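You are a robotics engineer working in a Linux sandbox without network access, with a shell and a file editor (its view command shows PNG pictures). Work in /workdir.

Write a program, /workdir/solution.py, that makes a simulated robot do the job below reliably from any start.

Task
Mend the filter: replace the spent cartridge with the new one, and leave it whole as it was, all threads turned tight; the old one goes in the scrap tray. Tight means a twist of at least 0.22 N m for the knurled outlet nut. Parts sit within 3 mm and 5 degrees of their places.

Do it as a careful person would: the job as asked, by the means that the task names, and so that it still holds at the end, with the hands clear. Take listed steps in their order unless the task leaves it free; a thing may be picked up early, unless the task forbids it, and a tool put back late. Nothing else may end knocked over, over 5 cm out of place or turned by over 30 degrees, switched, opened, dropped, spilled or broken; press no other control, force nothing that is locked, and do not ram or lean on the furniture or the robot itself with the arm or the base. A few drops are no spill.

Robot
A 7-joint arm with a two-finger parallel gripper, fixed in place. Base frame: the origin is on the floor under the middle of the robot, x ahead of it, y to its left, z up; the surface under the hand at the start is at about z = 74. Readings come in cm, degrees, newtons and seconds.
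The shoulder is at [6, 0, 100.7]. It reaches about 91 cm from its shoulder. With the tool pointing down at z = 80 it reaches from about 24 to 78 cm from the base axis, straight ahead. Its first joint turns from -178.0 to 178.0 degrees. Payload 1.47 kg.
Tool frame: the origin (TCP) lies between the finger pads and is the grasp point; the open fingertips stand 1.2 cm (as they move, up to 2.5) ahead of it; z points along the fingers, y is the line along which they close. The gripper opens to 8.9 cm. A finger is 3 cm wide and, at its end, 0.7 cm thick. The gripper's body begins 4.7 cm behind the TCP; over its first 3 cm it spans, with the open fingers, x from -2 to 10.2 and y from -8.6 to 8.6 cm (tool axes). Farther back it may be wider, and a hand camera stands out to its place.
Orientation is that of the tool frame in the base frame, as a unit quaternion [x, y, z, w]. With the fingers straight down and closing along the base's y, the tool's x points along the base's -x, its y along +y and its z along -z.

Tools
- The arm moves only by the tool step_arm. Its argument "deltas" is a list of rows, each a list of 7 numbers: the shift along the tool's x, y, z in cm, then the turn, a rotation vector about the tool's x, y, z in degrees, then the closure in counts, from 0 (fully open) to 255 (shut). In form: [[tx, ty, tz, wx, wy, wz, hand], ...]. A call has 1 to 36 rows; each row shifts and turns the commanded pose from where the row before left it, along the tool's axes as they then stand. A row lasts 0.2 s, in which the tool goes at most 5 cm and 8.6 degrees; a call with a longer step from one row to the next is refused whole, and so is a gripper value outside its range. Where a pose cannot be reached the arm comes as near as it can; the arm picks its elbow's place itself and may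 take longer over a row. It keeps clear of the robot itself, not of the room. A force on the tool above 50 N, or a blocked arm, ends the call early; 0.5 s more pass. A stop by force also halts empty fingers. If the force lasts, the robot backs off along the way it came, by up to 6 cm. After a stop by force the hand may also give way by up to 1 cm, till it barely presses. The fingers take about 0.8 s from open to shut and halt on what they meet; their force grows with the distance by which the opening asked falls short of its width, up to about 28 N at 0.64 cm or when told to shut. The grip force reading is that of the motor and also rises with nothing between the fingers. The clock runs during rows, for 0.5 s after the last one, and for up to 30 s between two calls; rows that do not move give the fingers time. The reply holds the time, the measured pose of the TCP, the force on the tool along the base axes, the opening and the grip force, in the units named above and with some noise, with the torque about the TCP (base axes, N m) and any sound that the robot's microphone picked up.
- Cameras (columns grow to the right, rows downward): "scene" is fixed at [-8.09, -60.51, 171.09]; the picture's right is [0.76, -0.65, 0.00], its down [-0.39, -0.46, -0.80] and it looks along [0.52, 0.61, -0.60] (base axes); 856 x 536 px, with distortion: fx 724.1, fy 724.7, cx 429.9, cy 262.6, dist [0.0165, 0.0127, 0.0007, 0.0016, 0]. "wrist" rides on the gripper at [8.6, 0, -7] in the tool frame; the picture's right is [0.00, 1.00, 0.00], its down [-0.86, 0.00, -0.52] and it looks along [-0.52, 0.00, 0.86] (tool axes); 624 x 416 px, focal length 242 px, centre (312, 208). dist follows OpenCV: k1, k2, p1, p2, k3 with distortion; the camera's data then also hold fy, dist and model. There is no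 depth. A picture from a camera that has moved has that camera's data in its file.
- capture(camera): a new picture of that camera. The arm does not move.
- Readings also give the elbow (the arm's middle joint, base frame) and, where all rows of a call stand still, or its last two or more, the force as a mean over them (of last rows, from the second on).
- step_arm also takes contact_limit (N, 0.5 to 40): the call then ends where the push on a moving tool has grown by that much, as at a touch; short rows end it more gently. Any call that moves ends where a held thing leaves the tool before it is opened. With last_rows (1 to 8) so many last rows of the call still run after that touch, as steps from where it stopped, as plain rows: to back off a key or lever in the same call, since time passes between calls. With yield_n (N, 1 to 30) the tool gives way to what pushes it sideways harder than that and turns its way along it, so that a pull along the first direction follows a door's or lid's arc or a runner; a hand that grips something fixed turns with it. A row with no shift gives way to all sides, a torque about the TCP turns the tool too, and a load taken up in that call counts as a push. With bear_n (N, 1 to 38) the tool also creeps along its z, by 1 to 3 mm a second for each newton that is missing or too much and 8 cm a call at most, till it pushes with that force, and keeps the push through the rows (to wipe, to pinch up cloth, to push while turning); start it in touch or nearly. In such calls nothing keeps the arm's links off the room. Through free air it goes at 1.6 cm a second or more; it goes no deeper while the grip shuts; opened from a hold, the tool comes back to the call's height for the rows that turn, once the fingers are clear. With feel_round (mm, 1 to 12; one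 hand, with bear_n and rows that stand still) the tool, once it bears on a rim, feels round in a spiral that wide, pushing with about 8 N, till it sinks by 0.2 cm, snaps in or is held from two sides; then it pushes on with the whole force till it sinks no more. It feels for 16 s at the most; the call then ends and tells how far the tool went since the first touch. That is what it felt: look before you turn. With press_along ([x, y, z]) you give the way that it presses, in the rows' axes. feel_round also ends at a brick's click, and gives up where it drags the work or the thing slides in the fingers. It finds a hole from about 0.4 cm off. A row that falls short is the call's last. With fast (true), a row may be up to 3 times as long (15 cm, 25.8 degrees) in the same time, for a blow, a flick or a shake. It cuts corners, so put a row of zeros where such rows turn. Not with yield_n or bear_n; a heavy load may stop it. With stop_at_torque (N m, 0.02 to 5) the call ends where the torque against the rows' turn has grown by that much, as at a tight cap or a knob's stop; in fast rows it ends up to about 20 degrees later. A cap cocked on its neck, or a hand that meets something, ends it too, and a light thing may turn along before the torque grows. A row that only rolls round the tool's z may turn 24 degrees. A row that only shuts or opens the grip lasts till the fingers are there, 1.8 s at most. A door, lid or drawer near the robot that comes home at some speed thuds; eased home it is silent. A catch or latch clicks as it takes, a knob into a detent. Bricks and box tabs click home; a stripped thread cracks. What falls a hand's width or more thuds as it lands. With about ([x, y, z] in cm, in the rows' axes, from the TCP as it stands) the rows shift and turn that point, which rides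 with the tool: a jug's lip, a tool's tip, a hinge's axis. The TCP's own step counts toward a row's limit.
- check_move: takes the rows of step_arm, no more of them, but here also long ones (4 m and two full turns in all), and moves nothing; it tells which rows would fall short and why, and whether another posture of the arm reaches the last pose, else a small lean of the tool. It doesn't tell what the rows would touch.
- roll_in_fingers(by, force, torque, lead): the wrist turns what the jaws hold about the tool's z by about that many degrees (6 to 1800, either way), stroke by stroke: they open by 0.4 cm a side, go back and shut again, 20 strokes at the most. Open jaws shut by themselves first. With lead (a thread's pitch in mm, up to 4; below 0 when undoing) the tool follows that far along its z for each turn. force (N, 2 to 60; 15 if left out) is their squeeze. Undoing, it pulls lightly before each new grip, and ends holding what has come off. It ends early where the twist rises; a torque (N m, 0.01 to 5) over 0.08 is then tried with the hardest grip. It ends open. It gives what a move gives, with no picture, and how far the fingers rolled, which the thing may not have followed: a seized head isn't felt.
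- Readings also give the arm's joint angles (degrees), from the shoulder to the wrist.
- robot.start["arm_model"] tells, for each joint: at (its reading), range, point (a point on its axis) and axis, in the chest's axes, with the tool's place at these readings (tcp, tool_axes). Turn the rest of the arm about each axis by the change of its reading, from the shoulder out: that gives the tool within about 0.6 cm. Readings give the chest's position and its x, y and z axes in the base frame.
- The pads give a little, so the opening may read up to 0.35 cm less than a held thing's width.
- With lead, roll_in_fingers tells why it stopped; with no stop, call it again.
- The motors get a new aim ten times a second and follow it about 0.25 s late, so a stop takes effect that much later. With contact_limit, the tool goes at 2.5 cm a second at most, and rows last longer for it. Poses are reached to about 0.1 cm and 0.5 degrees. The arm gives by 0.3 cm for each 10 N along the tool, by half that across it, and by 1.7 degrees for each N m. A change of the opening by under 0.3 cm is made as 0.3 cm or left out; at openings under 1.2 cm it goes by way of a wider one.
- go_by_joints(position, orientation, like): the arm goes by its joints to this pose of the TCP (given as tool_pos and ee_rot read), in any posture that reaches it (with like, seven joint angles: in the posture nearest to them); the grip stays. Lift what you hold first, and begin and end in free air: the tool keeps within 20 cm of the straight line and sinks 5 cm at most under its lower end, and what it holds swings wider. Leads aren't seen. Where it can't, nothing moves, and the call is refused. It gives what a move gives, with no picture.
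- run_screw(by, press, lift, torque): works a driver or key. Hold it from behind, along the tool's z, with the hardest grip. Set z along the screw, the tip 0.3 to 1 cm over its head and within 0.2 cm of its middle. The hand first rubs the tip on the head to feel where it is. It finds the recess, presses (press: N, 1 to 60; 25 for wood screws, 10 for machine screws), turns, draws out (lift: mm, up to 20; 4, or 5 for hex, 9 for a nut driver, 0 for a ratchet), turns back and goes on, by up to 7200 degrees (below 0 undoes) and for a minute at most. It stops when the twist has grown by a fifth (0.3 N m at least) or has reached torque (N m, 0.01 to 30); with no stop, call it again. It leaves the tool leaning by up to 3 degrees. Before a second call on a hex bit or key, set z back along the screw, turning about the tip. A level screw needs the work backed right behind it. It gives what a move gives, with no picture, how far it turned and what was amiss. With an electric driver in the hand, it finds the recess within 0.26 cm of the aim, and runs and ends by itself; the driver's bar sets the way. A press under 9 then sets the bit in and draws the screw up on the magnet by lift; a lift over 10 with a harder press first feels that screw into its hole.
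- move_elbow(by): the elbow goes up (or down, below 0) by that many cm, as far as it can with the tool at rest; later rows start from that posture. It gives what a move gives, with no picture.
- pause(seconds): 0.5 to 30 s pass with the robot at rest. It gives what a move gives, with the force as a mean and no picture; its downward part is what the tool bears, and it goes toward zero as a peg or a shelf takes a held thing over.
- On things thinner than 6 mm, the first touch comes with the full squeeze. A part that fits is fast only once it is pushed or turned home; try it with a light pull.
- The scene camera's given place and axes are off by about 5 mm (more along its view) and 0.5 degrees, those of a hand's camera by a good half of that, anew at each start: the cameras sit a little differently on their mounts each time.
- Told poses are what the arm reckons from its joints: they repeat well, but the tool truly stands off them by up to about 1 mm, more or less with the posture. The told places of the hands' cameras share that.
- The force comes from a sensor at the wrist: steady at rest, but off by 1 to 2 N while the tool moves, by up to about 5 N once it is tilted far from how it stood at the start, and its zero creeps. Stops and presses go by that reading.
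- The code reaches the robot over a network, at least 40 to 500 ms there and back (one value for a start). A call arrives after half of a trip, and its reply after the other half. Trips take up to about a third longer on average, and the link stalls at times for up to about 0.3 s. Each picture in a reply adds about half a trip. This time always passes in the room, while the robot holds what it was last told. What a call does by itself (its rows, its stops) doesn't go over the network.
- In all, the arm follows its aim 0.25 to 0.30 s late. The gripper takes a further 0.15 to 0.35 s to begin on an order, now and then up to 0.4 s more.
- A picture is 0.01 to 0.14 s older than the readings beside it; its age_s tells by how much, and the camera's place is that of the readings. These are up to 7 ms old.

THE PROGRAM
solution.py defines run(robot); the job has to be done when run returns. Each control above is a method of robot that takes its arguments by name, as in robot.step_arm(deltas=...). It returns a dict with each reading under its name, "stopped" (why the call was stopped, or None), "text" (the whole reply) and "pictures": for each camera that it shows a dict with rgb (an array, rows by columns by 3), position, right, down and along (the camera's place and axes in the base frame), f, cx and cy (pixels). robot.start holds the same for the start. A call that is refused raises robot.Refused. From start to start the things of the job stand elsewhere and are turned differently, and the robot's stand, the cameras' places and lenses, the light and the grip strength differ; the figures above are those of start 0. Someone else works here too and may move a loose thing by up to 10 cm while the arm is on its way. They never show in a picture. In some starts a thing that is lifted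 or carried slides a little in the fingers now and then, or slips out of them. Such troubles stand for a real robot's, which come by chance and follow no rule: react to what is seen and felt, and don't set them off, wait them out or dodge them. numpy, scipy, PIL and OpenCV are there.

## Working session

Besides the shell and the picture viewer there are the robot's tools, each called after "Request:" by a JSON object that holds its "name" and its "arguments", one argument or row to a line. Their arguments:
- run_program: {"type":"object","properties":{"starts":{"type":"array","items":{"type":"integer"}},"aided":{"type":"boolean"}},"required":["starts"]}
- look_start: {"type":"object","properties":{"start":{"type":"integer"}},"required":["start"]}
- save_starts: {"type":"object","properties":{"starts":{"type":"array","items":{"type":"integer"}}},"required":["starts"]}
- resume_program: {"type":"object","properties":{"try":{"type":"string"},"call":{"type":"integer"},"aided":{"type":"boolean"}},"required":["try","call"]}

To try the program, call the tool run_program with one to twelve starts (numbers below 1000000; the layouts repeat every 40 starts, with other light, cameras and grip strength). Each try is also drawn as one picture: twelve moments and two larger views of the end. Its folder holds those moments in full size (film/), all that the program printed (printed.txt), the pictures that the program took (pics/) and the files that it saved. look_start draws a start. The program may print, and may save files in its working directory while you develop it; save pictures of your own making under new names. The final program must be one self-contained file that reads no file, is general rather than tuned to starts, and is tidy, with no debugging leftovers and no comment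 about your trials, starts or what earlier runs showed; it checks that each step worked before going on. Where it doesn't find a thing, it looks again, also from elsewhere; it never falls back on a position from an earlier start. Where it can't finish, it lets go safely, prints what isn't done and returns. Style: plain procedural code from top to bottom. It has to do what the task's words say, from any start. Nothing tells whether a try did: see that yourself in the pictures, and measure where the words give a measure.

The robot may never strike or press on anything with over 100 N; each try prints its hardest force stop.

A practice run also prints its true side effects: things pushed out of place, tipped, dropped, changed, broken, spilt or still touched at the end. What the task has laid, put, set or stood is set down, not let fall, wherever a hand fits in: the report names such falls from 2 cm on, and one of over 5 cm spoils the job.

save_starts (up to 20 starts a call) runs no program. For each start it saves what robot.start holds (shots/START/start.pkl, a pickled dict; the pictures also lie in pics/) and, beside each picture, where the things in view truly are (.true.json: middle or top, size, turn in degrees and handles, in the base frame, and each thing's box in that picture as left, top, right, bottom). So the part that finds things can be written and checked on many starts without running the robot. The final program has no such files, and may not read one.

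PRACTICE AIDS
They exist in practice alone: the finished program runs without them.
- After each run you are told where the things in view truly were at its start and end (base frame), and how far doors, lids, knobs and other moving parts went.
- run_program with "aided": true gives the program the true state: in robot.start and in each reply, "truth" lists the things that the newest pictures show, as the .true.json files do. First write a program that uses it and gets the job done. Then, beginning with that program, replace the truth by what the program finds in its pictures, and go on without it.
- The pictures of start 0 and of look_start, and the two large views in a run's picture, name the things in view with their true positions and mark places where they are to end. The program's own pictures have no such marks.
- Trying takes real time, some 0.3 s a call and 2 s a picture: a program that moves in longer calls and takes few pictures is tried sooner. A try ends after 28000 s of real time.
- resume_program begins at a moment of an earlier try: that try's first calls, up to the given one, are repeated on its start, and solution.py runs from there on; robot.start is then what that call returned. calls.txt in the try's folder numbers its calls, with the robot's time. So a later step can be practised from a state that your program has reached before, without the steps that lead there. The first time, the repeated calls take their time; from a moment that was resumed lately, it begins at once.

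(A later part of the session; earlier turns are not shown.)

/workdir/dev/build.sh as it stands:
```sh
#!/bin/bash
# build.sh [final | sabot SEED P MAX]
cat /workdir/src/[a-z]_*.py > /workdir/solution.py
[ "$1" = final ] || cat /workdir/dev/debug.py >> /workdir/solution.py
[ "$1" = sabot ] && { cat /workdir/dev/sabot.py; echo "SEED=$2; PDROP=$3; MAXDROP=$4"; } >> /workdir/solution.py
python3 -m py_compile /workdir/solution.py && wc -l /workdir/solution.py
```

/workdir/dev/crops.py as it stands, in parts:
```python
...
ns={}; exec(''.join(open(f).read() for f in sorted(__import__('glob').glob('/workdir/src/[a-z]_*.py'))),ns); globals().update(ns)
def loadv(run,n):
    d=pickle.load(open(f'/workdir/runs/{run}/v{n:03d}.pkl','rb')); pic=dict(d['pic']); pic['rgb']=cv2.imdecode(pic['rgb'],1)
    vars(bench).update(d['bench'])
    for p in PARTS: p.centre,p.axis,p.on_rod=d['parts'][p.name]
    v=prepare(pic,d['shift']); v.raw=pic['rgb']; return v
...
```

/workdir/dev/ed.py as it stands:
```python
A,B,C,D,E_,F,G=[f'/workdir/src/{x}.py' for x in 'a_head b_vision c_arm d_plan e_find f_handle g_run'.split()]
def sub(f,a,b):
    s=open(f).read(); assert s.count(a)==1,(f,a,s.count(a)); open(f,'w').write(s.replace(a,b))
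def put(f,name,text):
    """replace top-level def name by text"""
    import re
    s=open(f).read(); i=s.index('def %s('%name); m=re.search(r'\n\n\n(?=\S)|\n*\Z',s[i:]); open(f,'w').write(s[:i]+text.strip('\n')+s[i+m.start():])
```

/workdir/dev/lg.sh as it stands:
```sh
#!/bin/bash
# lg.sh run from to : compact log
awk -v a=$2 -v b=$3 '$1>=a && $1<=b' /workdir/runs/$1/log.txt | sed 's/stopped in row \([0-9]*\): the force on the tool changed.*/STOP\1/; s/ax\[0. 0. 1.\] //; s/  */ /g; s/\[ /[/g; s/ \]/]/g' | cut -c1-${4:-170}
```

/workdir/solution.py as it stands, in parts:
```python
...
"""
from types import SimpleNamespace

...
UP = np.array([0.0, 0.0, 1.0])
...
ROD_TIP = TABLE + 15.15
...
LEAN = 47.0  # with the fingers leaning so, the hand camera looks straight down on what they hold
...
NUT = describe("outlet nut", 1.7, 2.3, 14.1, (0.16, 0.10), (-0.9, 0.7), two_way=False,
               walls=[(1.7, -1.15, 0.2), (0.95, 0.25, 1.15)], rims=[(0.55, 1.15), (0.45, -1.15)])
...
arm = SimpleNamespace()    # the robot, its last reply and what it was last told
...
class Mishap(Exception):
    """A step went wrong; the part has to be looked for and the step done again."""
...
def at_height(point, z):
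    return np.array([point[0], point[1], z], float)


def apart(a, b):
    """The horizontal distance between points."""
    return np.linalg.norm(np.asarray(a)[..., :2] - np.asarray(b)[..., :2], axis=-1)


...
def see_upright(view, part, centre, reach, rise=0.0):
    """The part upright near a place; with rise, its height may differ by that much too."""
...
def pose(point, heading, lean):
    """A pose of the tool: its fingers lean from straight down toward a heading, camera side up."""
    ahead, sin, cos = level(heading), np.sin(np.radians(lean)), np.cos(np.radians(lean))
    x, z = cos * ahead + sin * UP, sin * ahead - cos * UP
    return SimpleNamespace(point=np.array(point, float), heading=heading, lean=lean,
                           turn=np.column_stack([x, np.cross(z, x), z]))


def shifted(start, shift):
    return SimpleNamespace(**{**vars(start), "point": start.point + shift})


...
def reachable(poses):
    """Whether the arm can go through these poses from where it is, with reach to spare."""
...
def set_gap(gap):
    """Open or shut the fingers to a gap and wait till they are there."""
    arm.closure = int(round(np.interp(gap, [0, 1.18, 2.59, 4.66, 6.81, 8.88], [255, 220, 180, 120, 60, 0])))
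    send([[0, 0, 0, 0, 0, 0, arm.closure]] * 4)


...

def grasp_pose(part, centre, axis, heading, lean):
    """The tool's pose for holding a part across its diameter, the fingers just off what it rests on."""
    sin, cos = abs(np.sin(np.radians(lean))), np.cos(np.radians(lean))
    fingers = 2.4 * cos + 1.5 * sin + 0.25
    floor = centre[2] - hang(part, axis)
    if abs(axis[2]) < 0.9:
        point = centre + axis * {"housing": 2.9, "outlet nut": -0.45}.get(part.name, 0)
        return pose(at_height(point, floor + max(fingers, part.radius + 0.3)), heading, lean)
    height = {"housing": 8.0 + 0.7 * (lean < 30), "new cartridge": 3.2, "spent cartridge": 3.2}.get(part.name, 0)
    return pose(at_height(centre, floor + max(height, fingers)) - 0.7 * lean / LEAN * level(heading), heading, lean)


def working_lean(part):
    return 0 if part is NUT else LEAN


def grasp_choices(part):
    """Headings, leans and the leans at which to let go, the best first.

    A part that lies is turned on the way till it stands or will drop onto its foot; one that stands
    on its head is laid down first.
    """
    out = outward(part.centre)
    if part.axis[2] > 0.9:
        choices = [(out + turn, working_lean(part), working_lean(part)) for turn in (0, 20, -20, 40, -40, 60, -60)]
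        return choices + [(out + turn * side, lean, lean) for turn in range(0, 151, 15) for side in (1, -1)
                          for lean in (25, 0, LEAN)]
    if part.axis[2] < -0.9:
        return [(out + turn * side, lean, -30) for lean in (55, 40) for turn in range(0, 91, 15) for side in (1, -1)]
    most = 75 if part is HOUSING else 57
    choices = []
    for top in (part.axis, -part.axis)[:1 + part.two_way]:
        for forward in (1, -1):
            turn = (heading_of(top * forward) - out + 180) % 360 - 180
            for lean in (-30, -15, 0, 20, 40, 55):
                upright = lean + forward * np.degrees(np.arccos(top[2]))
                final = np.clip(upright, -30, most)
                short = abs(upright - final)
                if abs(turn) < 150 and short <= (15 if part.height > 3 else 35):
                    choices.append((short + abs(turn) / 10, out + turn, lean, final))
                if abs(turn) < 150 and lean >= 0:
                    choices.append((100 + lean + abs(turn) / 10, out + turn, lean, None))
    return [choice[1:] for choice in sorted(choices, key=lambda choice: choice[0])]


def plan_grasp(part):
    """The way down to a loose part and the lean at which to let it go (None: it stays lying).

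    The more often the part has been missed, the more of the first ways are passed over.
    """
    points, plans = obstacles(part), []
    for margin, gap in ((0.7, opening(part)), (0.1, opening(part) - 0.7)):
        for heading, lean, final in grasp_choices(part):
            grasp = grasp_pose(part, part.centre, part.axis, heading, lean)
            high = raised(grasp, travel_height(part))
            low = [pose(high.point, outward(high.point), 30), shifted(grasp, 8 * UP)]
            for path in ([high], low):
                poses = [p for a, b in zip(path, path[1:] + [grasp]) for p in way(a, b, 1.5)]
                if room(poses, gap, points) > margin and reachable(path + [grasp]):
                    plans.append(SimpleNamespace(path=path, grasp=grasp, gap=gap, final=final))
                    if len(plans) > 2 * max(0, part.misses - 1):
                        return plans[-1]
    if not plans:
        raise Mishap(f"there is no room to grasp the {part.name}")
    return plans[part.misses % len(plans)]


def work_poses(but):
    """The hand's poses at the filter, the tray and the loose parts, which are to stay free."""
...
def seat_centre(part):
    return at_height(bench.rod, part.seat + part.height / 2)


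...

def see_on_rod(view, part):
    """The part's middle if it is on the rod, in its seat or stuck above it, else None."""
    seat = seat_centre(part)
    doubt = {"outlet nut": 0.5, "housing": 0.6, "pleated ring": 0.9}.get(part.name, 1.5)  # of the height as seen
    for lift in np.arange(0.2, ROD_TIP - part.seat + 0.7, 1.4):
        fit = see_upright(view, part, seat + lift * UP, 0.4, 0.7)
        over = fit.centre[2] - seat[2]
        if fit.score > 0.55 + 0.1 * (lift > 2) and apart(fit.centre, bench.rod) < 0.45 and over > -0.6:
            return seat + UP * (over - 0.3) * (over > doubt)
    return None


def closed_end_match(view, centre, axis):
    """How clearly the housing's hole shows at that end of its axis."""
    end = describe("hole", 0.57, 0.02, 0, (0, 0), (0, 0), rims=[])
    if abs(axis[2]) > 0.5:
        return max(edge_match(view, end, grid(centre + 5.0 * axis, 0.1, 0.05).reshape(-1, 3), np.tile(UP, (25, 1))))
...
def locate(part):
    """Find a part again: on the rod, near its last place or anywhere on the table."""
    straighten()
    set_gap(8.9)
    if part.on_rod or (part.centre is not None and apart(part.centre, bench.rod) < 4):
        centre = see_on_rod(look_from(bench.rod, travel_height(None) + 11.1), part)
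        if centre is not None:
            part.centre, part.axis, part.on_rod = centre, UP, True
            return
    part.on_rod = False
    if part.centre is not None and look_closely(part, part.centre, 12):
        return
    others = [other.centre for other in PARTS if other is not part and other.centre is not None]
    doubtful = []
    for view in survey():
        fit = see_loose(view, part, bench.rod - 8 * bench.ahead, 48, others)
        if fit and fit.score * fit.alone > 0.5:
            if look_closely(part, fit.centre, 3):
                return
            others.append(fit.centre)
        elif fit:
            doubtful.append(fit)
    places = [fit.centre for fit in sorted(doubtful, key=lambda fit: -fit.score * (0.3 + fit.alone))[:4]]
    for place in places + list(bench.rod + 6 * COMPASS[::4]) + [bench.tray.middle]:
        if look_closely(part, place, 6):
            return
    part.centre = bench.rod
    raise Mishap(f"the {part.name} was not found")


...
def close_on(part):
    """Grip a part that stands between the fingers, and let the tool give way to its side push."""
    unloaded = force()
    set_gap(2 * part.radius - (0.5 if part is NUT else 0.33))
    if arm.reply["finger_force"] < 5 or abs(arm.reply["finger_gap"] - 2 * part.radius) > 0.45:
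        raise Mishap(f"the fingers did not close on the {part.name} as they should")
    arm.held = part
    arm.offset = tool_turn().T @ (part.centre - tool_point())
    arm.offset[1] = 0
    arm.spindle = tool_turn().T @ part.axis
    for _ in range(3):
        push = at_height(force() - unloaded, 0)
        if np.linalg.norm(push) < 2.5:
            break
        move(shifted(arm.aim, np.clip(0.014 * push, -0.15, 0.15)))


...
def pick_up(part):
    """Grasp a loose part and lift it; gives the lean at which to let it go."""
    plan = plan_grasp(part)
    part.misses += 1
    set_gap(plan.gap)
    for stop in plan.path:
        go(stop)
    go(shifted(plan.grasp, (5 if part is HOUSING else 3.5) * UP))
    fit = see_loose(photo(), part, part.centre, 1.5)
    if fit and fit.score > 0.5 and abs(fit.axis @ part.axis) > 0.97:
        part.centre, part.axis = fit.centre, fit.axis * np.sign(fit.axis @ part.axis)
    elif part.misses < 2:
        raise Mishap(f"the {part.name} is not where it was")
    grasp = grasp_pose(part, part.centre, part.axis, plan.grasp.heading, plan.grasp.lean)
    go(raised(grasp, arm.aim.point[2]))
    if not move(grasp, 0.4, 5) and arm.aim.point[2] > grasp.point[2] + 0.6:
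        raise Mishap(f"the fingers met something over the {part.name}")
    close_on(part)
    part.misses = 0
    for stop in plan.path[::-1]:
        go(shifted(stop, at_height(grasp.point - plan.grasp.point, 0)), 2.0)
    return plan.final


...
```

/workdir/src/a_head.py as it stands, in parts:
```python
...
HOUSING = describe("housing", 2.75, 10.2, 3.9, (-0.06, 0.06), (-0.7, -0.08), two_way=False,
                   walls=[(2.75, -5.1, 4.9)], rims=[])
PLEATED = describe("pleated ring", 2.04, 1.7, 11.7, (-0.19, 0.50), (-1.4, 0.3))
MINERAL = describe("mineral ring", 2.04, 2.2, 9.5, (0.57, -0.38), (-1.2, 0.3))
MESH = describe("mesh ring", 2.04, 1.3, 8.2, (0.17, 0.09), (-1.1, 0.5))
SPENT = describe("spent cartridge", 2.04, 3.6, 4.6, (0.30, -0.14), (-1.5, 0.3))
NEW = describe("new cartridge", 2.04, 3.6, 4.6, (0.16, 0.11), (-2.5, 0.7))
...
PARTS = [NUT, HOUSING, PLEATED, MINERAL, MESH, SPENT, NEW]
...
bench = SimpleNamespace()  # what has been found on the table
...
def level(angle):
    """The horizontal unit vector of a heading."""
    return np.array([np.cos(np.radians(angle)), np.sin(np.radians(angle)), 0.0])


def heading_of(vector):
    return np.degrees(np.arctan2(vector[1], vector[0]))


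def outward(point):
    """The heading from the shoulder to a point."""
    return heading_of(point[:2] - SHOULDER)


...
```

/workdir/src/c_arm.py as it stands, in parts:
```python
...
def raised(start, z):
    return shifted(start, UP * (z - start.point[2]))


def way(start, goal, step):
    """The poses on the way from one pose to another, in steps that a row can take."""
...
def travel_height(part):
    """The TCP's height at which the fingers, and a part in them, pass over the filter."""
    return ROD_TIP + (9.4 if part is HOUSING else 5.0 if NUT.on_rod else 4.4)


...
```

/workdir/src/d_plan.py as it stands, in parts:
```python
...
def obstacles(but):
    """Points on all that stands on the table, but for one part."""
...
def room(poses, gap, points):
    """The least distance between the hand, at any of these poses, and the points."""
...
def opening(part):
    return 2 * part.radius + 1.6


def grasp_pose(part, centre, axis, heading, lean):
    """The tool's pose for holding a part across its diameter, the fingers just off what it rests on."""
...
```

```bash
cd /workdir && dev/lg.sh 018_start3 492 612 220 | sed 's/([^)]*\])//; s/J\[[^]]*\]//' | awk '/reachable/{n++; next} {if(n) print "   (" n " reachable calls)"; n=0; print}' | cut -c1-170 | tail -50
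```

```text
 569.2 see_tray view47 [66.07 13.94 89.15] -> {'middle': '[69.82 -10.56 74.4]', 'heading': '126.87'}
 569.2 > locate spent cartridge
 570.8 set_gap 8.90 -> [56.24 -8.3 95.99] F[0.1 0.4 -0.3] M-0.03 gap8.88/0  E-20 
 570.8 > look_closely spent cartridge [82.16 3.9 76.04] 12
 573.6 move pose[81.42 3.86 93.59] h3 l47 3.00 -> [81.37 3.94 93.57] F[0.2 0.4 -0.2] M-0.02 gap8.88/0  E-17 
 573.6 see_loose view48 spent cartridge [82.16 3.9 76.04] 12  -> fit[82.21 3.82 76.04] ax[0.04 1. 0.] s0.78 sup0.78 hue0.53
 573.6 look_closely -> True
 573.6 > pick_up spent cartridge
 573.6 !! plan_grasp Mishap('there is no room to grasp the spent cartridge')
 573.6 > free_hand 
 576.4 set_gap 8.88 -> [81.39 3.89 93.56] F[0.1 0.2 -0.2] M0.00 gap8.88/0  E-17 
 576.4 > put_in_tray spent cartridge
 576.4 > find_tray 
 579.2 move pose[56.26 -8.31 95.94] h-9 l47 3.00 -> [56.2 -8.29 95.98] F[0.2 0.5 -0.4] M-0.05 gap8.88/0  E-19 
 579.2 see_tray view49 [66.07 13.94 89.15] -> {'middle': '[69.84 -10.57 74.4]', 'heading': '126.03'}
 579.2 > locate spent cartridge
 580.8 set_gap 8.90 -> [56.24 -8.28 95.99] F[0.2 0.5 -0.3] M-0.05 gap8.88/0  E-19 
 580.8 > look_closely spent cartridge [82.21 3.82 76.04] 12
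 583.5 move pose[81.46 3.78 93.59] h3 l47 3.00 -> [81.54 3.78 93.62] F[0.3 0.4 -0.1] M-0.05 gap8.88/0  E-17 
 583.5 see_loose view50 spent cartridge [82.21 3.82 76.04] 12  -> fit[82.17 3.88 76.04] ax[0.03 1. 0.] s0.75 sup0.78 hue0.48
 583.5 look_closely -> True
 583.5 > pick_up spent cartridge
 583.5 !! plan_grasp Mishap('there is no room to grasp the spent cartridge')
 583.5 > free_hand 
 586.2 set_gap 8.88 -> [81.46 3.81 93.61] F[0.3 0.5 -0.2] M-0.05 gap8.88/0  E-17 
 586.2 > put_in_tray spent cartridge
 586.2 > find_tray 
 589.0 move pose[56.28 -8.32 95.94] h-9 l47 3.00 -> [56.27 -8.23 95.99] F[0.2 0.4 -0.2] M-0.04 gap8.88/0  E-19 
 589.0 see_tray view51 [66.07 13.94 89.15] -> {'middle': '[69.81 -10.6 74.4]', 'heading': '126.25'}
 589.0 > locate spent cartridge
 591.6 move pose[52.76 10.85 102.] h13 l30 2.50 -> [52.75 10.92 101.99] F[0.2 0.5 -0.3] M-0.02 gap8.88/0  E-18 
 592.7 go_home -> [52.79 10.87 101.96] F[0.1 0.4 -0.1] M-0.02 gap8.88/0  E-23 
 594.1 set_gap 8.90 -> [52.78 10.88 101.97] F[0.1 0.3 -0.1] M-0.01 gap8.88/0  E-23 
 594.1 > look_closely spent cartridge [82.17 3.88 76.04] 12
 597.0 move pose[81.43 3.84 93.59] h3 l47 3.00 -> [81.45 3.9 93.55] F[-0.1 0.6 -0.3] M-0.06 gap8.88/0  E-17 
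 597.0 see_loose view52 spent cartridge [82.17 3.88 76.04] 12  -> fit[82.07 3.78 76.04] ax[1. 0.02 0.] s0.73 sup0.73 hue0.56
 597.0 look_closely -> True
 597.0 > pick_up spent cartridge
   (1 reachable calls)
 597.0 plan_grasp spent cartridge -> plan pose[82.07 3.78 76.86] h1 l55 path1 gap5.7 final-30.0
 600.4 set_gap 5.68 -> [81.4 3.88 93.56] F[0.2 0.2 -0.2] M-0.02 gap5.70/0  E-17 
 601.4 move pose[82.07 3.78 93.55] h1 l55 3.00 -> [82.08 3.84 93.52] F[0.3 0.3 -0.4] M-0.03 gap5.70/0  E-18 
 603.1 move pose[82.07 3.78 80.36] h1 l55 3.00 -> [82.1 3.88 80.37] F[0.3 0.2 -0.3] M-0.01 gap5.70/0  E-18 
 603.1 see_loose view53 spent cartridge [82.07 3.78 76.04] 1.50 -> fit[82.04 3.83 76.04] ax[1. -0.05 0.] s0.72 sup0.74 hue0.49
 605.0 move pose[82.04 3.83 80.36] h1 l55 3.00 -> [82.02 3.81 80.37] F[0.3 0.2 -0.1] M-0.01 gap5.70/0  E-18 
 607.5 move pose[82.04 3.83 76.86] h1 l55 0.40 5 -> [81.99 3.85 76.91] F[0.3 0.4 -0.1] M-0.03 gap5.70/0  E-17 
 609.3 set_gap 3.75 -> [81.99 3.85 76.9] F[0.4 0.4 -0.3] M-0.03 gap3.81/0  E-17 
 609.3 !! pick_up Mishap('the fingers did not close on the spent cartridge as they should')
 609.3 > free_hand 
 611.4 set_gap 5.70 -> [81.99 3.85 76.9] F[0.2 0.5 -0.3] M-0.04 gap5.70/0  E-17 
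```

```bash
cd /workdir && cat > dev/t9.py <<'E'
# which fallback grasps have room in a logged situation
import sys; sys.path.insert(0,'/workdir/dev')
from crops import *
import glob
def reach_ok(p):
    w=p.point+1.5*level(outward(p.point))-19*p.turn[:,2]
    return np.linalg.norm(w-[6,0,100.7])<72
for run,n,part in (('018_start28',None,HOUSING),('018_start13',None,HOUSING),('018_start3',None,SPENT)):
    n=len(glob.glob(f'/workdir/runs/{run}/v*.pkl'))
    v=loadv(run,n); print(run,part.centre,part.axis,'rod',bench.rod,[(p.name,p.centre.round(1)) for p in PARTS if p.centre is not None and not p.on_rod and p is not part])
    pts=obstacles(part); out=outward(part.centre); res=[]
    for along in ((0,-2.9,-5.8) if part is HOUSING else (0,)):
      for skew in ((0,25,-25,180,205,155) if part is HOUSING else (0,90,180,270)):
        for lean in (-30,-15,0,20,40,55,65):
            h=heading_of(part.axis)+skew; turn=(h-out+180)%360-180
            g=grasp_pose(part,part.centre+along*part.axis,part.axis,out+turn,lean); gap=8.9 if skew%90 else opening(part)-.7
            r=room(way(raised(g,travel_height(part)),g,1.5),gap,pts)
            if r>.1 and abs(turn)<150: res.append((along,skew,round(turn),lean,round(r,1),reach_ok(g)))
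    print([x[:-1] for x in res if x[-1]], len(res))
E
python3 dev/t9.py
```

```text
018_start28 [64.99561772 13.27718764 76.75      ] [ 0.52804765 -0.84921474 -0.        ] rod [66.05300956 -1.05427551 89.15      ] [('outlet nut', array([56.3,  7. , 75.2])), ('new cartridge', array([70.3, 14.9, 75.8]))]
[(0, 155, 84, 0, np.float64(0.2)), (-2.9, 205, 134, -30, np.float64(0.1)), (-5.8, 0, -71, -30, np.float64(0.2)), (-5.8, 0, -71, -15, np.float64(0.6)), (-5.8, 0, -71, 0, np.float64(0.8)), (-5.8, 0, -71, 20, np.float64(0.5)), (-5.8, 0, -71, 40, np.float64(0.3)), (-5.8, 0, -71, 55, np.float64(0.4)), (-5.8, 0, -71, 65, np.float64(0.3)), (-5.8, 25, -46, -30, np.float64(1.0)), (-5.8, 25, -46, -15, np.float64(2.4)), (-5.8, 25, -46, 0, np.float64(2.5)), (-5.8, 25, -46, 20, np.float64(2.1)), (-5.8, 25, -46, 40, np.float64(1.6)), (-5.8, 25, -46, 55, np.float64(1.3)), (-5.8, 25, -46, 65, np.float64(1.2)), (-5.8, 180, 109, -30, np.float64(0.3)), (-5.8, 180, 109, -15, np.float64(0.6)), (-5.8, 180, 109, 0, np.float64(0.8)), (-5.8, 180, 109, 20, np.float64(0.5)), (-5.8, 205, 134, -30, np.float64(1.8)), (-5.8, 205, 134, -15, np.float64(2.2)), (-5.8, 205, 134, 0, np.float64(2.5)), (-5.8, 205, 134, 20, np.float64(2.2)), (-5.8, 205, 134, 40, np.float64(1.3))] 25
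018_start13 [81.22265431 36.86874324 76.75      ] [ 0.69048999 -0.72334195 -0.        ] rod [71.03007875 13.83827124 89.15      ] [('outlet nut', array([55.1, 19.9, 75.2])), ('new cartridge', array([78.2, 24.3, 75.8]))]
[] 80
018_start3 [82.17819099  3.67331967 76.04      ] [-0.99605295  0.08876098  0.        ] rod [66.07153748 13.9421246  89.15      ] [('outlet nut', array([62.4, 26. , 75.2])), ('housing', array([ 50.1, -18.1,  79.1])), ('pleated ring', array([56.4, 26.2, 74.8])), ('mineral ring', array([54. , 10. , 75.1])), ('mesh ring', array([62. ,  4. , 74.6])), ('new cartridge', array([53. , 33.7, 75.8]))]
[(0, 180, -8, 20, np.float64(0.2)), (0, 180, -8, 40, np.float64(0.5)), (0, 180, -8, 55, np.float64(0.7)), (0, 180, -8, 65, np.float64(0.5))] 4
```

```bash
cd /workdir/dev && cat > /tmp/e1.py <<'E'
from ed import *
put(E_,'see_on_rod','''
def see_on_rod(view, part):
    """The part's middle if it is on the rod, in its seat or stuck above it, else None."""
    seat = seat_centre(part)
    doubt = {"outlet nut": 0.5, "housing": 0.6, "pleated ring": 0.9}.get(part.name, 1.5)  # of the height as seen
    for lift in np.arange(0.2, ROD_TIP - part.seat + 0.7, 1.4):
        fit = see_upright(view, part, seat + lift * UP, 0.4, 0.7)
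        over = fit.centre[2] - seat[2]
        if fit.score < 0.55 + 0.1 * (lift > 2) or apart(fit.centre, bench.rod) > (1.0 if part is HOUSING else 0.45):
            continue
        if over > -0.4:
            return seat + UP * (over - 0.3) * (over > doubt)
        if fit.score > 0.75:  # what lies under the seat is in plain sight
            break
    return None
''')
sub(E_,'bench.rod - 8 * bench.ahead, 48, others)','bench.rod - 8 * bench.ahead, 62, others)')
sub(D,'''def grasp_pose(part, centre, axis, heading, lean):
    """The tool's pose for holding a part across its diameter, the fingers just off what it rests on."""''','''def grasp_pose(part, centre, axis, heading, lean, along=0.0):
    """The tool's pose for holding a part, the fingers just off what it rests on.

    A part that lies is held so far along its axis from its middle.
    """''')
sub(D,'''        point = centre + axis * {"housing": 2.9, "outlet nut": -0.45}.get(part.name, 0)
        return pose(at_height(point, floor + max(fingers, part.radius + 0.3)), heading, lean)''','''        return pose(at_height(centre + along * axis, floor + max(fingers, part.radius + 0.3)), heading, lean)''')
put(D,'grasp_choices','''
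def standing_choices(part):
    """Ways to grasp a part that stands; one that stands on its head is to be laid down."""
    if part.axis[2] < 0:
        return [(turn * side, lean, -30, 0) for lean in (55, 40) for turn in range(0, 91, 15) for side in (1, -1)]
    choices = [(turn, working_lean(part), working_lean(part), 0) for turn in (0, 20, -20, 40, -40, 60, -60)]
    return choices + [(turn * side, lean, lean, 0) for turn in range(0, 151, 15) for side in (1, -1)
                      for lean in (25, 0, LEAN)]


def lying_choices(part):
    """Ways to grasp a part that lies.

    First come those from which it can be turned till it stands or will drop onto its foot. The others
    only get it to a better place: they may hold it askew, by its ends or elsewhere along it.
    """
    def turn_to(heading):
        return (heading - outward(part.centre) + 180) % 360 - 180

    along, most = {"housing": 2.9, "outlet nut": -0.45}.get(part.name, 0), 75 if part is HOUSING else 57
    choices = []
    for top, forward, lean in product((part.axis, -part.axis)[:1 + part.two_way], (1, -1), (-30, -15, 0, 20, 40, 55)):
        turn, upright = turn_to(heading_of(top * forward)), lean + forward * np.degrees(np.arccos(top[2]))
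        final = np.clip(upright, -30, most)
        if abs(upright - final) <= (15 if part.height > 3 else 35):
            choices.append((abs(upright - final) + abs(turn) / 10, turn, lean, final, along))
    grips = product((0, 25, -25), (along, 0, -along)) if part is HOUSING else ((0, along), (90, 0))
    for (rank, (skew, along)), back, lean in product(enumerate(grips, 1), (0, 180), (0, 20, 40, 55)):
        turn = turn_to(heading_of(part.axis) + skew + back)
        choices.append((100 * rank + lean + abs(turn) / 10, turn, lean, None, along))
    return [choice[1:] for choice in sorted(choices, key=lambda choice: choice[0]) if abs(choice[1]) < 150]
''')
put(D,'plan_grasp','''
def plan_grasp(part):
    """The way down to a loose part and the lean at which to let it go (None: it stays lying).

    The more often the part has been missed, the more of the first ways are passed over.
    """
    points, plans = obstacles(part), []
    choices = standing_choices(part) if abs(part.axis[2]) > 0.9 else lying_choices(part)
    for (margin, narrower), (turn, lean, final, along) in product(((0.7, 0.0), (0.1, 0.7)), choices):
        grasp = grasp_pose(part, part.centre, part.axis, outward(part.centre) + turn, lean, along)
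        askew = abs(part.axis @ level(grasp.heading) * (part.axis @ level(grasp.heading + 90)))
        gap = opening(part) - narrower + 4.6 * askew
        high = raised(grasp, travel_height(part))
        for path in ([high], [pose(high.point, outward(high.point), 30), shifted(grasp, 8 * UP)]):
            poses = [p for a, b in zip(path, path[1:] + [grasp]) for p in way(a, b, 1.5)]
            if room(poses, gap, points) > margin and reachable(path + [grasp]):
                plans.append(SimpleNamespace(path=path, grasp=grasp, gap=gap, along=along, final=final))
                if len(plans) > 2 * max(0, part.misses - 1):
                    return plans[-1]
    if not plans:
        raise Mishap(f"there is no room to grasp the {part.name}")
    return plans[part.misses % len(plans)]
''')
sub(A,'from types import','from itertools import product\nfrom types import')
sub(F,'plan.grasp.heading, plan.grasp.lean)','plan.grasp.heading, plan.grasp.lean, plan.along)')
sub(F,'''    set_gap(2 * part.radius - (0.5 if part is NUT else 0.33))
    if arm.reply["finger_force"] < 5 or abs(arm.reply["finger_gap"] - 2 * part.radius) > 0.45:
        raise Mishap(f"the fingers did not close on the {part.name} as they should")
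''','''    by_its_ends = abs(part.axis[2]) < 0.9 and part is not HOUSING
    for width in (2 * part.radius, part.height)[:1 + by_its_ends]:
        set_gap(width - (0.5 if part is NUT else 0.33))
        if arm.reply["finger_force"] >= 5:
            break
    if arm.reply["finger_force"] < 5 or abs(arm.reply["finger_gap"] - width) > 0.45:
        raise Mishap(f"the fingers did not close on the {part.name} as they should")
''')
E
python3 /tmp/e1.py && ./build.sh && sed -n '/^def standing_choices/,/^def work_poses/p' ../solution.py | head -5
```

```text
Traceback (most recent call last):
  File "/tmp/e1.py", line 1, in <module>
    from ed import *
ModuleNotFoundError: No module named 'ed'
```

```bash
cd /workdir/dev && PYTHONPATH=. python3 /tmp/e1.py && ./build.sh && cat > t9.py <<'E'
import sys; sys.path.insert(0,'/workdir/dev')
import crops
from crops import *
import glob
def reach_ok(ps):
    return all(np.linalg.norm(p.point+1.5*level(outward(p.point))-19*p.turn[:,2]-[6,0,100.7])<72 for p in ps)
crops.ns['reachable']=reach_ok
for run,n,part in (('018_start28',None,HOUSING),('018_start13',None,HOUSING),('018_start3',48,SPENT)):
    n=n or len(glob.glob(f'/workdir/runs/{run}/v*.pkl'))
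    v=loadv(run,n)
    try:
        p=plan_grasp(part); print(run,part.axis,p.grasp.point,p.grasp.heading,p.grasp.lean,p.gap,p.along,p.final)
    except Mishap as m: print(run,m)
# on-rod checks
for run,n,part in (('018_start19',64,NEW),('018_start32',None,NEW),('018_start26',None,HOUSING)):
    import re
    n=n or int([m for m in re.findall(r'see_upright view(\d+) %s .* 0.40 0.70'%part.name,open(f'/workdir/runs/{run}/log.txt').read())][-1])
    print(run,n,see_on_rod(loadv(run,n),part))
E
python3 t9.py
```

```text
1366 /workdir/solution.py
018_start28 [ 0.52804765 -0.84921474 -0.        ] [63.46427953 15.73991039 77.05      ] -58.126362888006554 0 7.1000000000000005 -2.9 None
018_start13 there is no room to grasp the housing
018_start3 [0.04062578 0.99917443 0.        ] [82.1631141   3.89939963 77.05268808] -2.328326553099067 40 5.680000000000001 0 None
018_start19 64 None
018_start32 62 None
018_start26 253 [ 66.06508468 -21.07828751  84.03496295]
```

```bash
cd /workdir/dev && cat > t10.py <<'E'
import sys,re,glob; sys.path.insert(0,'/workdir/dev')
from crops import *
nxt={'spent cartridge':MESH,'new cartridge':MESH,'mesh ring':MINERAL,'mineral ring':PLEATED,'pleated ring':HOUSING,'housing':NUT}
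by={p.name:p for p in PARTS}
for run in sys.argv[1:]:
    seen=set(); out=[]
    for n,name in re.findall(r'see_upright view(\d+) ([a-z ]+) \[.* 0.40 0.70',open(f'/workdir/runs/{run}/log.txt').read()):
        if n in seen or name not in nxt: continue
        seen.add(n); v=loadv(run,int(n)); a=see_on_rod(v,by[name]); b=see_on_rod(v,nxt[name])
        out.append(f"{name[:4]}:{'ok' if a is not None and a[2]<seat_centre(by[name])[2]+.1 else a}/{'-' if b is None else 'FALSE %s %.1f'%(nxt[name].name,b[2])}")
    print(run,' '.join(out),flush=True)
E
(python3 t10.py 017_start41 017_start43 017_start44 017_start45 017_start46 017_start47 > /tmp/a.txt & python3 t10.py 017_start48 017_start49 017_start50 017_start57 017_start67 017_start72 > /tmp/b.txt; wait); cat /tmp/a.txt /tmp/b.txt
```

```text
017_start41 hous:ok/- plea:ok/- mine:ok/- mesh:ok/- spen:ok/- new :ok/- mesh:ok/- mine:ok/- plea:ok/- hous:ok/-
017_start43 hous:ok/- plea:ok/- mine:ok/- mesh:ok/- spen:ok/- new :ok/- mesh:ok/- mine:ok/- plea:ok/- hous:ok/-
017_start44 hous:ok/- plea:ok/- mine:ok/- mesh:ok/- spen:ok/- new :ok/- mesh:ok/- mine:ok/- plea:ok/- hous:ok/-
017_start45 hous:ok/- plea:ok/- mine:ok/- mesh:ok/- spen:ok/- new :ok/- mesh:ok/- mine:ok/- plea:ok/- hous:ok/-
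017_start46 hous:ok/- plea:ok/- mine:ok/- mesh:ok/- spen:ok/- new :ok/- mesh:ok/- mine:ok/- plea:ok/- hous:ok/-
017_start47 hous:ok/- plea:ok/- mine:ok/- mesh:ok/- spen:ok/- new :ok/- mesh:ok/- mine:ok/- plea:ok/- hous:ok/-
017_start48 hous:ok/- plea:ok/- mine:ok/- mesh:ok/- spen:ok/- new :ok/- mesh:ok/- mine:ok/- plea:ok/- hous:ok/-
017_start49 hous:ok/- plea:ok/- mine:ok/- mesh:ok/- spen:ok/- new :ok/- mesh:ok/- mine:ok/- plea:ok/- hous:ok/-
017_start50 hous:ok/- plea:ok/FALSE housing 83.0 mine:ok/- mesh:ok/- spen:ok/- new :ok/- mesh:ok/- mine:ok/- plea:ok/- hous:ok/-
017_start57 hous:ok/- plea:ok/- mine:ok/- mesh:ok/- spen:ok/- new :ok/- mesh:ok/- mine:ok/- plea:ok/- hous:ok/-
017_start67 hous:ok/- plea:ok/FALSE housing 83.0 mine:ok/- mesh:ok/- spen:ok/- new :ok/- mesh:ok/- mine:ok/- plea:ok/- hous:ok/-
017_start72 hous:ok/- plea:ok/- mine:ok/- mesh:ok/- spen:ok/- new :ok/- mesh:ok/- mine:ok/- plea:ok/FALSE housing 83.0 hous:ok/-
```

```bash
cd /workdir/dev && cat > t11.py <<'E'
import sys,re,glob; sys.path.insert(0,'/workdir/dev')
from crops import *
nxt={'spent cartridge':MESH,'new cartridge':MESH,'mesh ring':MINERAL,'mineral ring':PLEATED,'pleated ring':HOUSING,'housing':NUT}
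by={p.name:p for p in PARTS}
for run in sys.argv[1:]:
    seen=set(); out=[]
    for n,name in re.findall(r'see_upright view(\d+) ([a-z ]+) \[.* 0.40 0.70',open(f'/workdir/runs/{run}/log.txt').read()):
        if n in seen or name not in nxt: continue
        seen.add(n); v=loadv(run,int(n)); p=nxt[name]; seat=seat_centre(p)
        fits=[see_upright(v,p,seat+l*UP,.4,.7) for l in np.arange(0.2, ROD_TIP - p.seat + 0.7, 1.4)]
        f0=fits[0]; f=max([f for f in fits if f.centre[2]-seat[2]>-.4] or fits,key=lambda f:f.score)
        if f.score>.42: out.append('%s s%.2f o%.1f d%.2f'%(p.name[:4],f.score,f.centre[2]-seat[2],apart(f.centre,seat))+(' (f0 %.2f %.1f)'%(f0.score,f0.centre[2]-seat[2]) if p is MESH else ''))
    print(run,' | '.join(out),flush=True)
E
(python3 t11.py 017_start41 017_start43 017_start44 017_start45 017_start46 017_start47 > /tmp/a.txt & python3 t11.py 017_start48 017_start49 017_start50 017_start57 017_start67 017_start72 > /tmp/b.txt; wait); cat /tmp/a.txt /tmp/b.txt
```

```text
017_start41 hous s0.45 o3.6 d0.18 | mesh s0.56 o5.5 d0.21 (f0 0.22 -1.2) | mesh s0.94 o2.3 d0.12 (f0 0.91 -1.0) | hous s0.46 o3.9 d0.08
017_start43 hous s0.47 o4.0 d0.21 | mesh s0.54 o5.6 d0.10 (f0 0.20 -1.2) | mesh s0.81 o2.5 d0.02 (f0 0.86 -0.9) | hous s0.51 o3.5 d0.23
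017_start44 hous s0.49 o0.0 d0.75 | mesh s0.46 o3.0 d0.44 (f0 0.22 -1.1) | mesh s0.86 o2.7 d0.03 (f0 0.87 -1.0) | hous s0.55 o3.6 d0.27
017_start45 hous s0.49 o0.7 d0.52 | mesh s0.46 o6.1 d0.11 (f0 0.23 -1.1) | mesh s0.94 o2.4 d0.08 (f0 0.86 -1.0) | hous s0.48 o3.2 d0.31
017_start46 hous s0.53 o4.0 d0.37 | mesh s0.63 o5.7 d0.11 (f0 0.22 -1.2) | mesh s0.80 o2.5 d0.09 (f0 0.88 -0.9) | hous s0.57 o3.6 d0.23
017_start47 hous s0.49 o1.0 d0.51 | mesh s0.63 o5.3 d0.13 (f0 0.23 -1.0) | mesh s0.87 o2.4 d0.11 (f0 0.88 -0.8) | hous s0.52 o-0.0 d0.74
017_start48 hous s0.45 o1.0 d0.51 | mesh s0.53 o5.7 d0.13 (f0 0.21 -1.2) | mesh s0.86 o2.5 d0.04 (f0 0.86 -0.9) | hous s0.45 o0.8 d0.50
017_start49 hous s0.49 o4.0 d0.25 | mesh s0.56 o5.9 d0.13 (f0 0.22 -1.1) | mesh s0.80 o2.6 d0.07 (f0 0.87 -0.9) | hous s0.50 o0.1 d0.72
017_start50 hous s0.59 o0.5 d0.86 | mesh s0.87 o2.6 d0.07 (f0 0.90 -0.9) | hous s0.49 o-0.1 d0.69
017_start57 hous s0.49 o4.0 d0.18 | mesh s0.73 o2.5 d0.11 (f0 0.87 -0.8) | hous s0.48 o3.4 d0.23
017_start67 hous s0.55 o0.1 d0.76 | mesh s0.45 o6.4 d0.14 (f0 0.23 -1.1) | mesh s0.82 o2.7 d0.08 (f0 0.86 -0.9) | hous s0.49 o1.2 d0.53
017_start72 hous s0.54 o-0.2 d0.73 | mesh s0.59 o6.0 d0.17 (f0 0.22 -1.1) | mesh s0.78 o2.5 d0.06 (f0 0.86 -0.9) | hous s0.57 o-0.2 d0.77
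```

```bash
cd /workdir/dev && cat > /tmp/e2.py <<'E'
from ed import *
put(E_,'see_on_rod','''
def see_on_rod(view, part):
    """The part's middle if it is on the rod, in its seat or stuck above it, else None."""
    seat = seat_centre(part)
    doubt = {"outlet nut": 0.5, "housing": 0.6, "pleated ring": 0.9}.get(part.name, 1.5)  # of the height as seen
    play = 1.0 if part is HOUSING else 0.45
    for lift in np.arange(0.2, ROD_TIP - part.seat + 0.7, 1.4):
        fit = see_upright(view, part, seat + lift * UP, 0.4, 0.7)
        over = fit.centre[2] - seat[2]
        if fit.score < (0.72 if part is HOUSING or lift > 2 else 0.55) or apart(fit.centre, bench.rod) > play:
            continue
        if over > -0.4:
            return seat + UP * (over - 0.3) * (over > doubt)
        if fit.score > 0.72:  # what lies under the seat is in plain sight
            break
    return None
''')
E
PYTHONPATH=. python3 /tmp/e2.py && python3 t10.py 017_start50 017_start67 017_start72 017_start47 && python3 t9.py | tail -3 && ./build.sh sabot 2 0.2 6
```

```text
017_start50 hous:ok/- plea:ok/- mine:ok/- mesh:ok/- spen:ok/- new :ok/- mesh:ok/- mine:ok/- plea:ok/- hous:ok/-
017_start67 hous:ok/- plea:ok/- mine:ok/- mesh:ok/- spen:ok/- new :ok/- mesh:ok/- mine:ok/- plea:ok/- hous:ok/-
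017_start72 hous:ok/- plea:ok/- mine:ok/- mesh:ok/- spen:ok/- new :ok/- mesh:ok/- mine:ok/- plea:ok/- hous:ok/-
017_start47 hous:ok/- plea:ok/- mine:ok/- mesh:ok/- spen:ok/- new :ok/- mesh:ok/- mine:ok/- plea:ok/- hous:ok/-
018_start19 64 None
018_start32 62 None
018_start26 253 [ 66.06508468 -21.07828751  84.03496295]
1399 /workdir/solution.py
```

```bash
cd /workdir && tail -2 solution.py && grep -c "lying_choices" solution.py
```

```text
    finally: arm.robot=real
SEED=2; PDROP=0.2; MAXDROP=6
2
```

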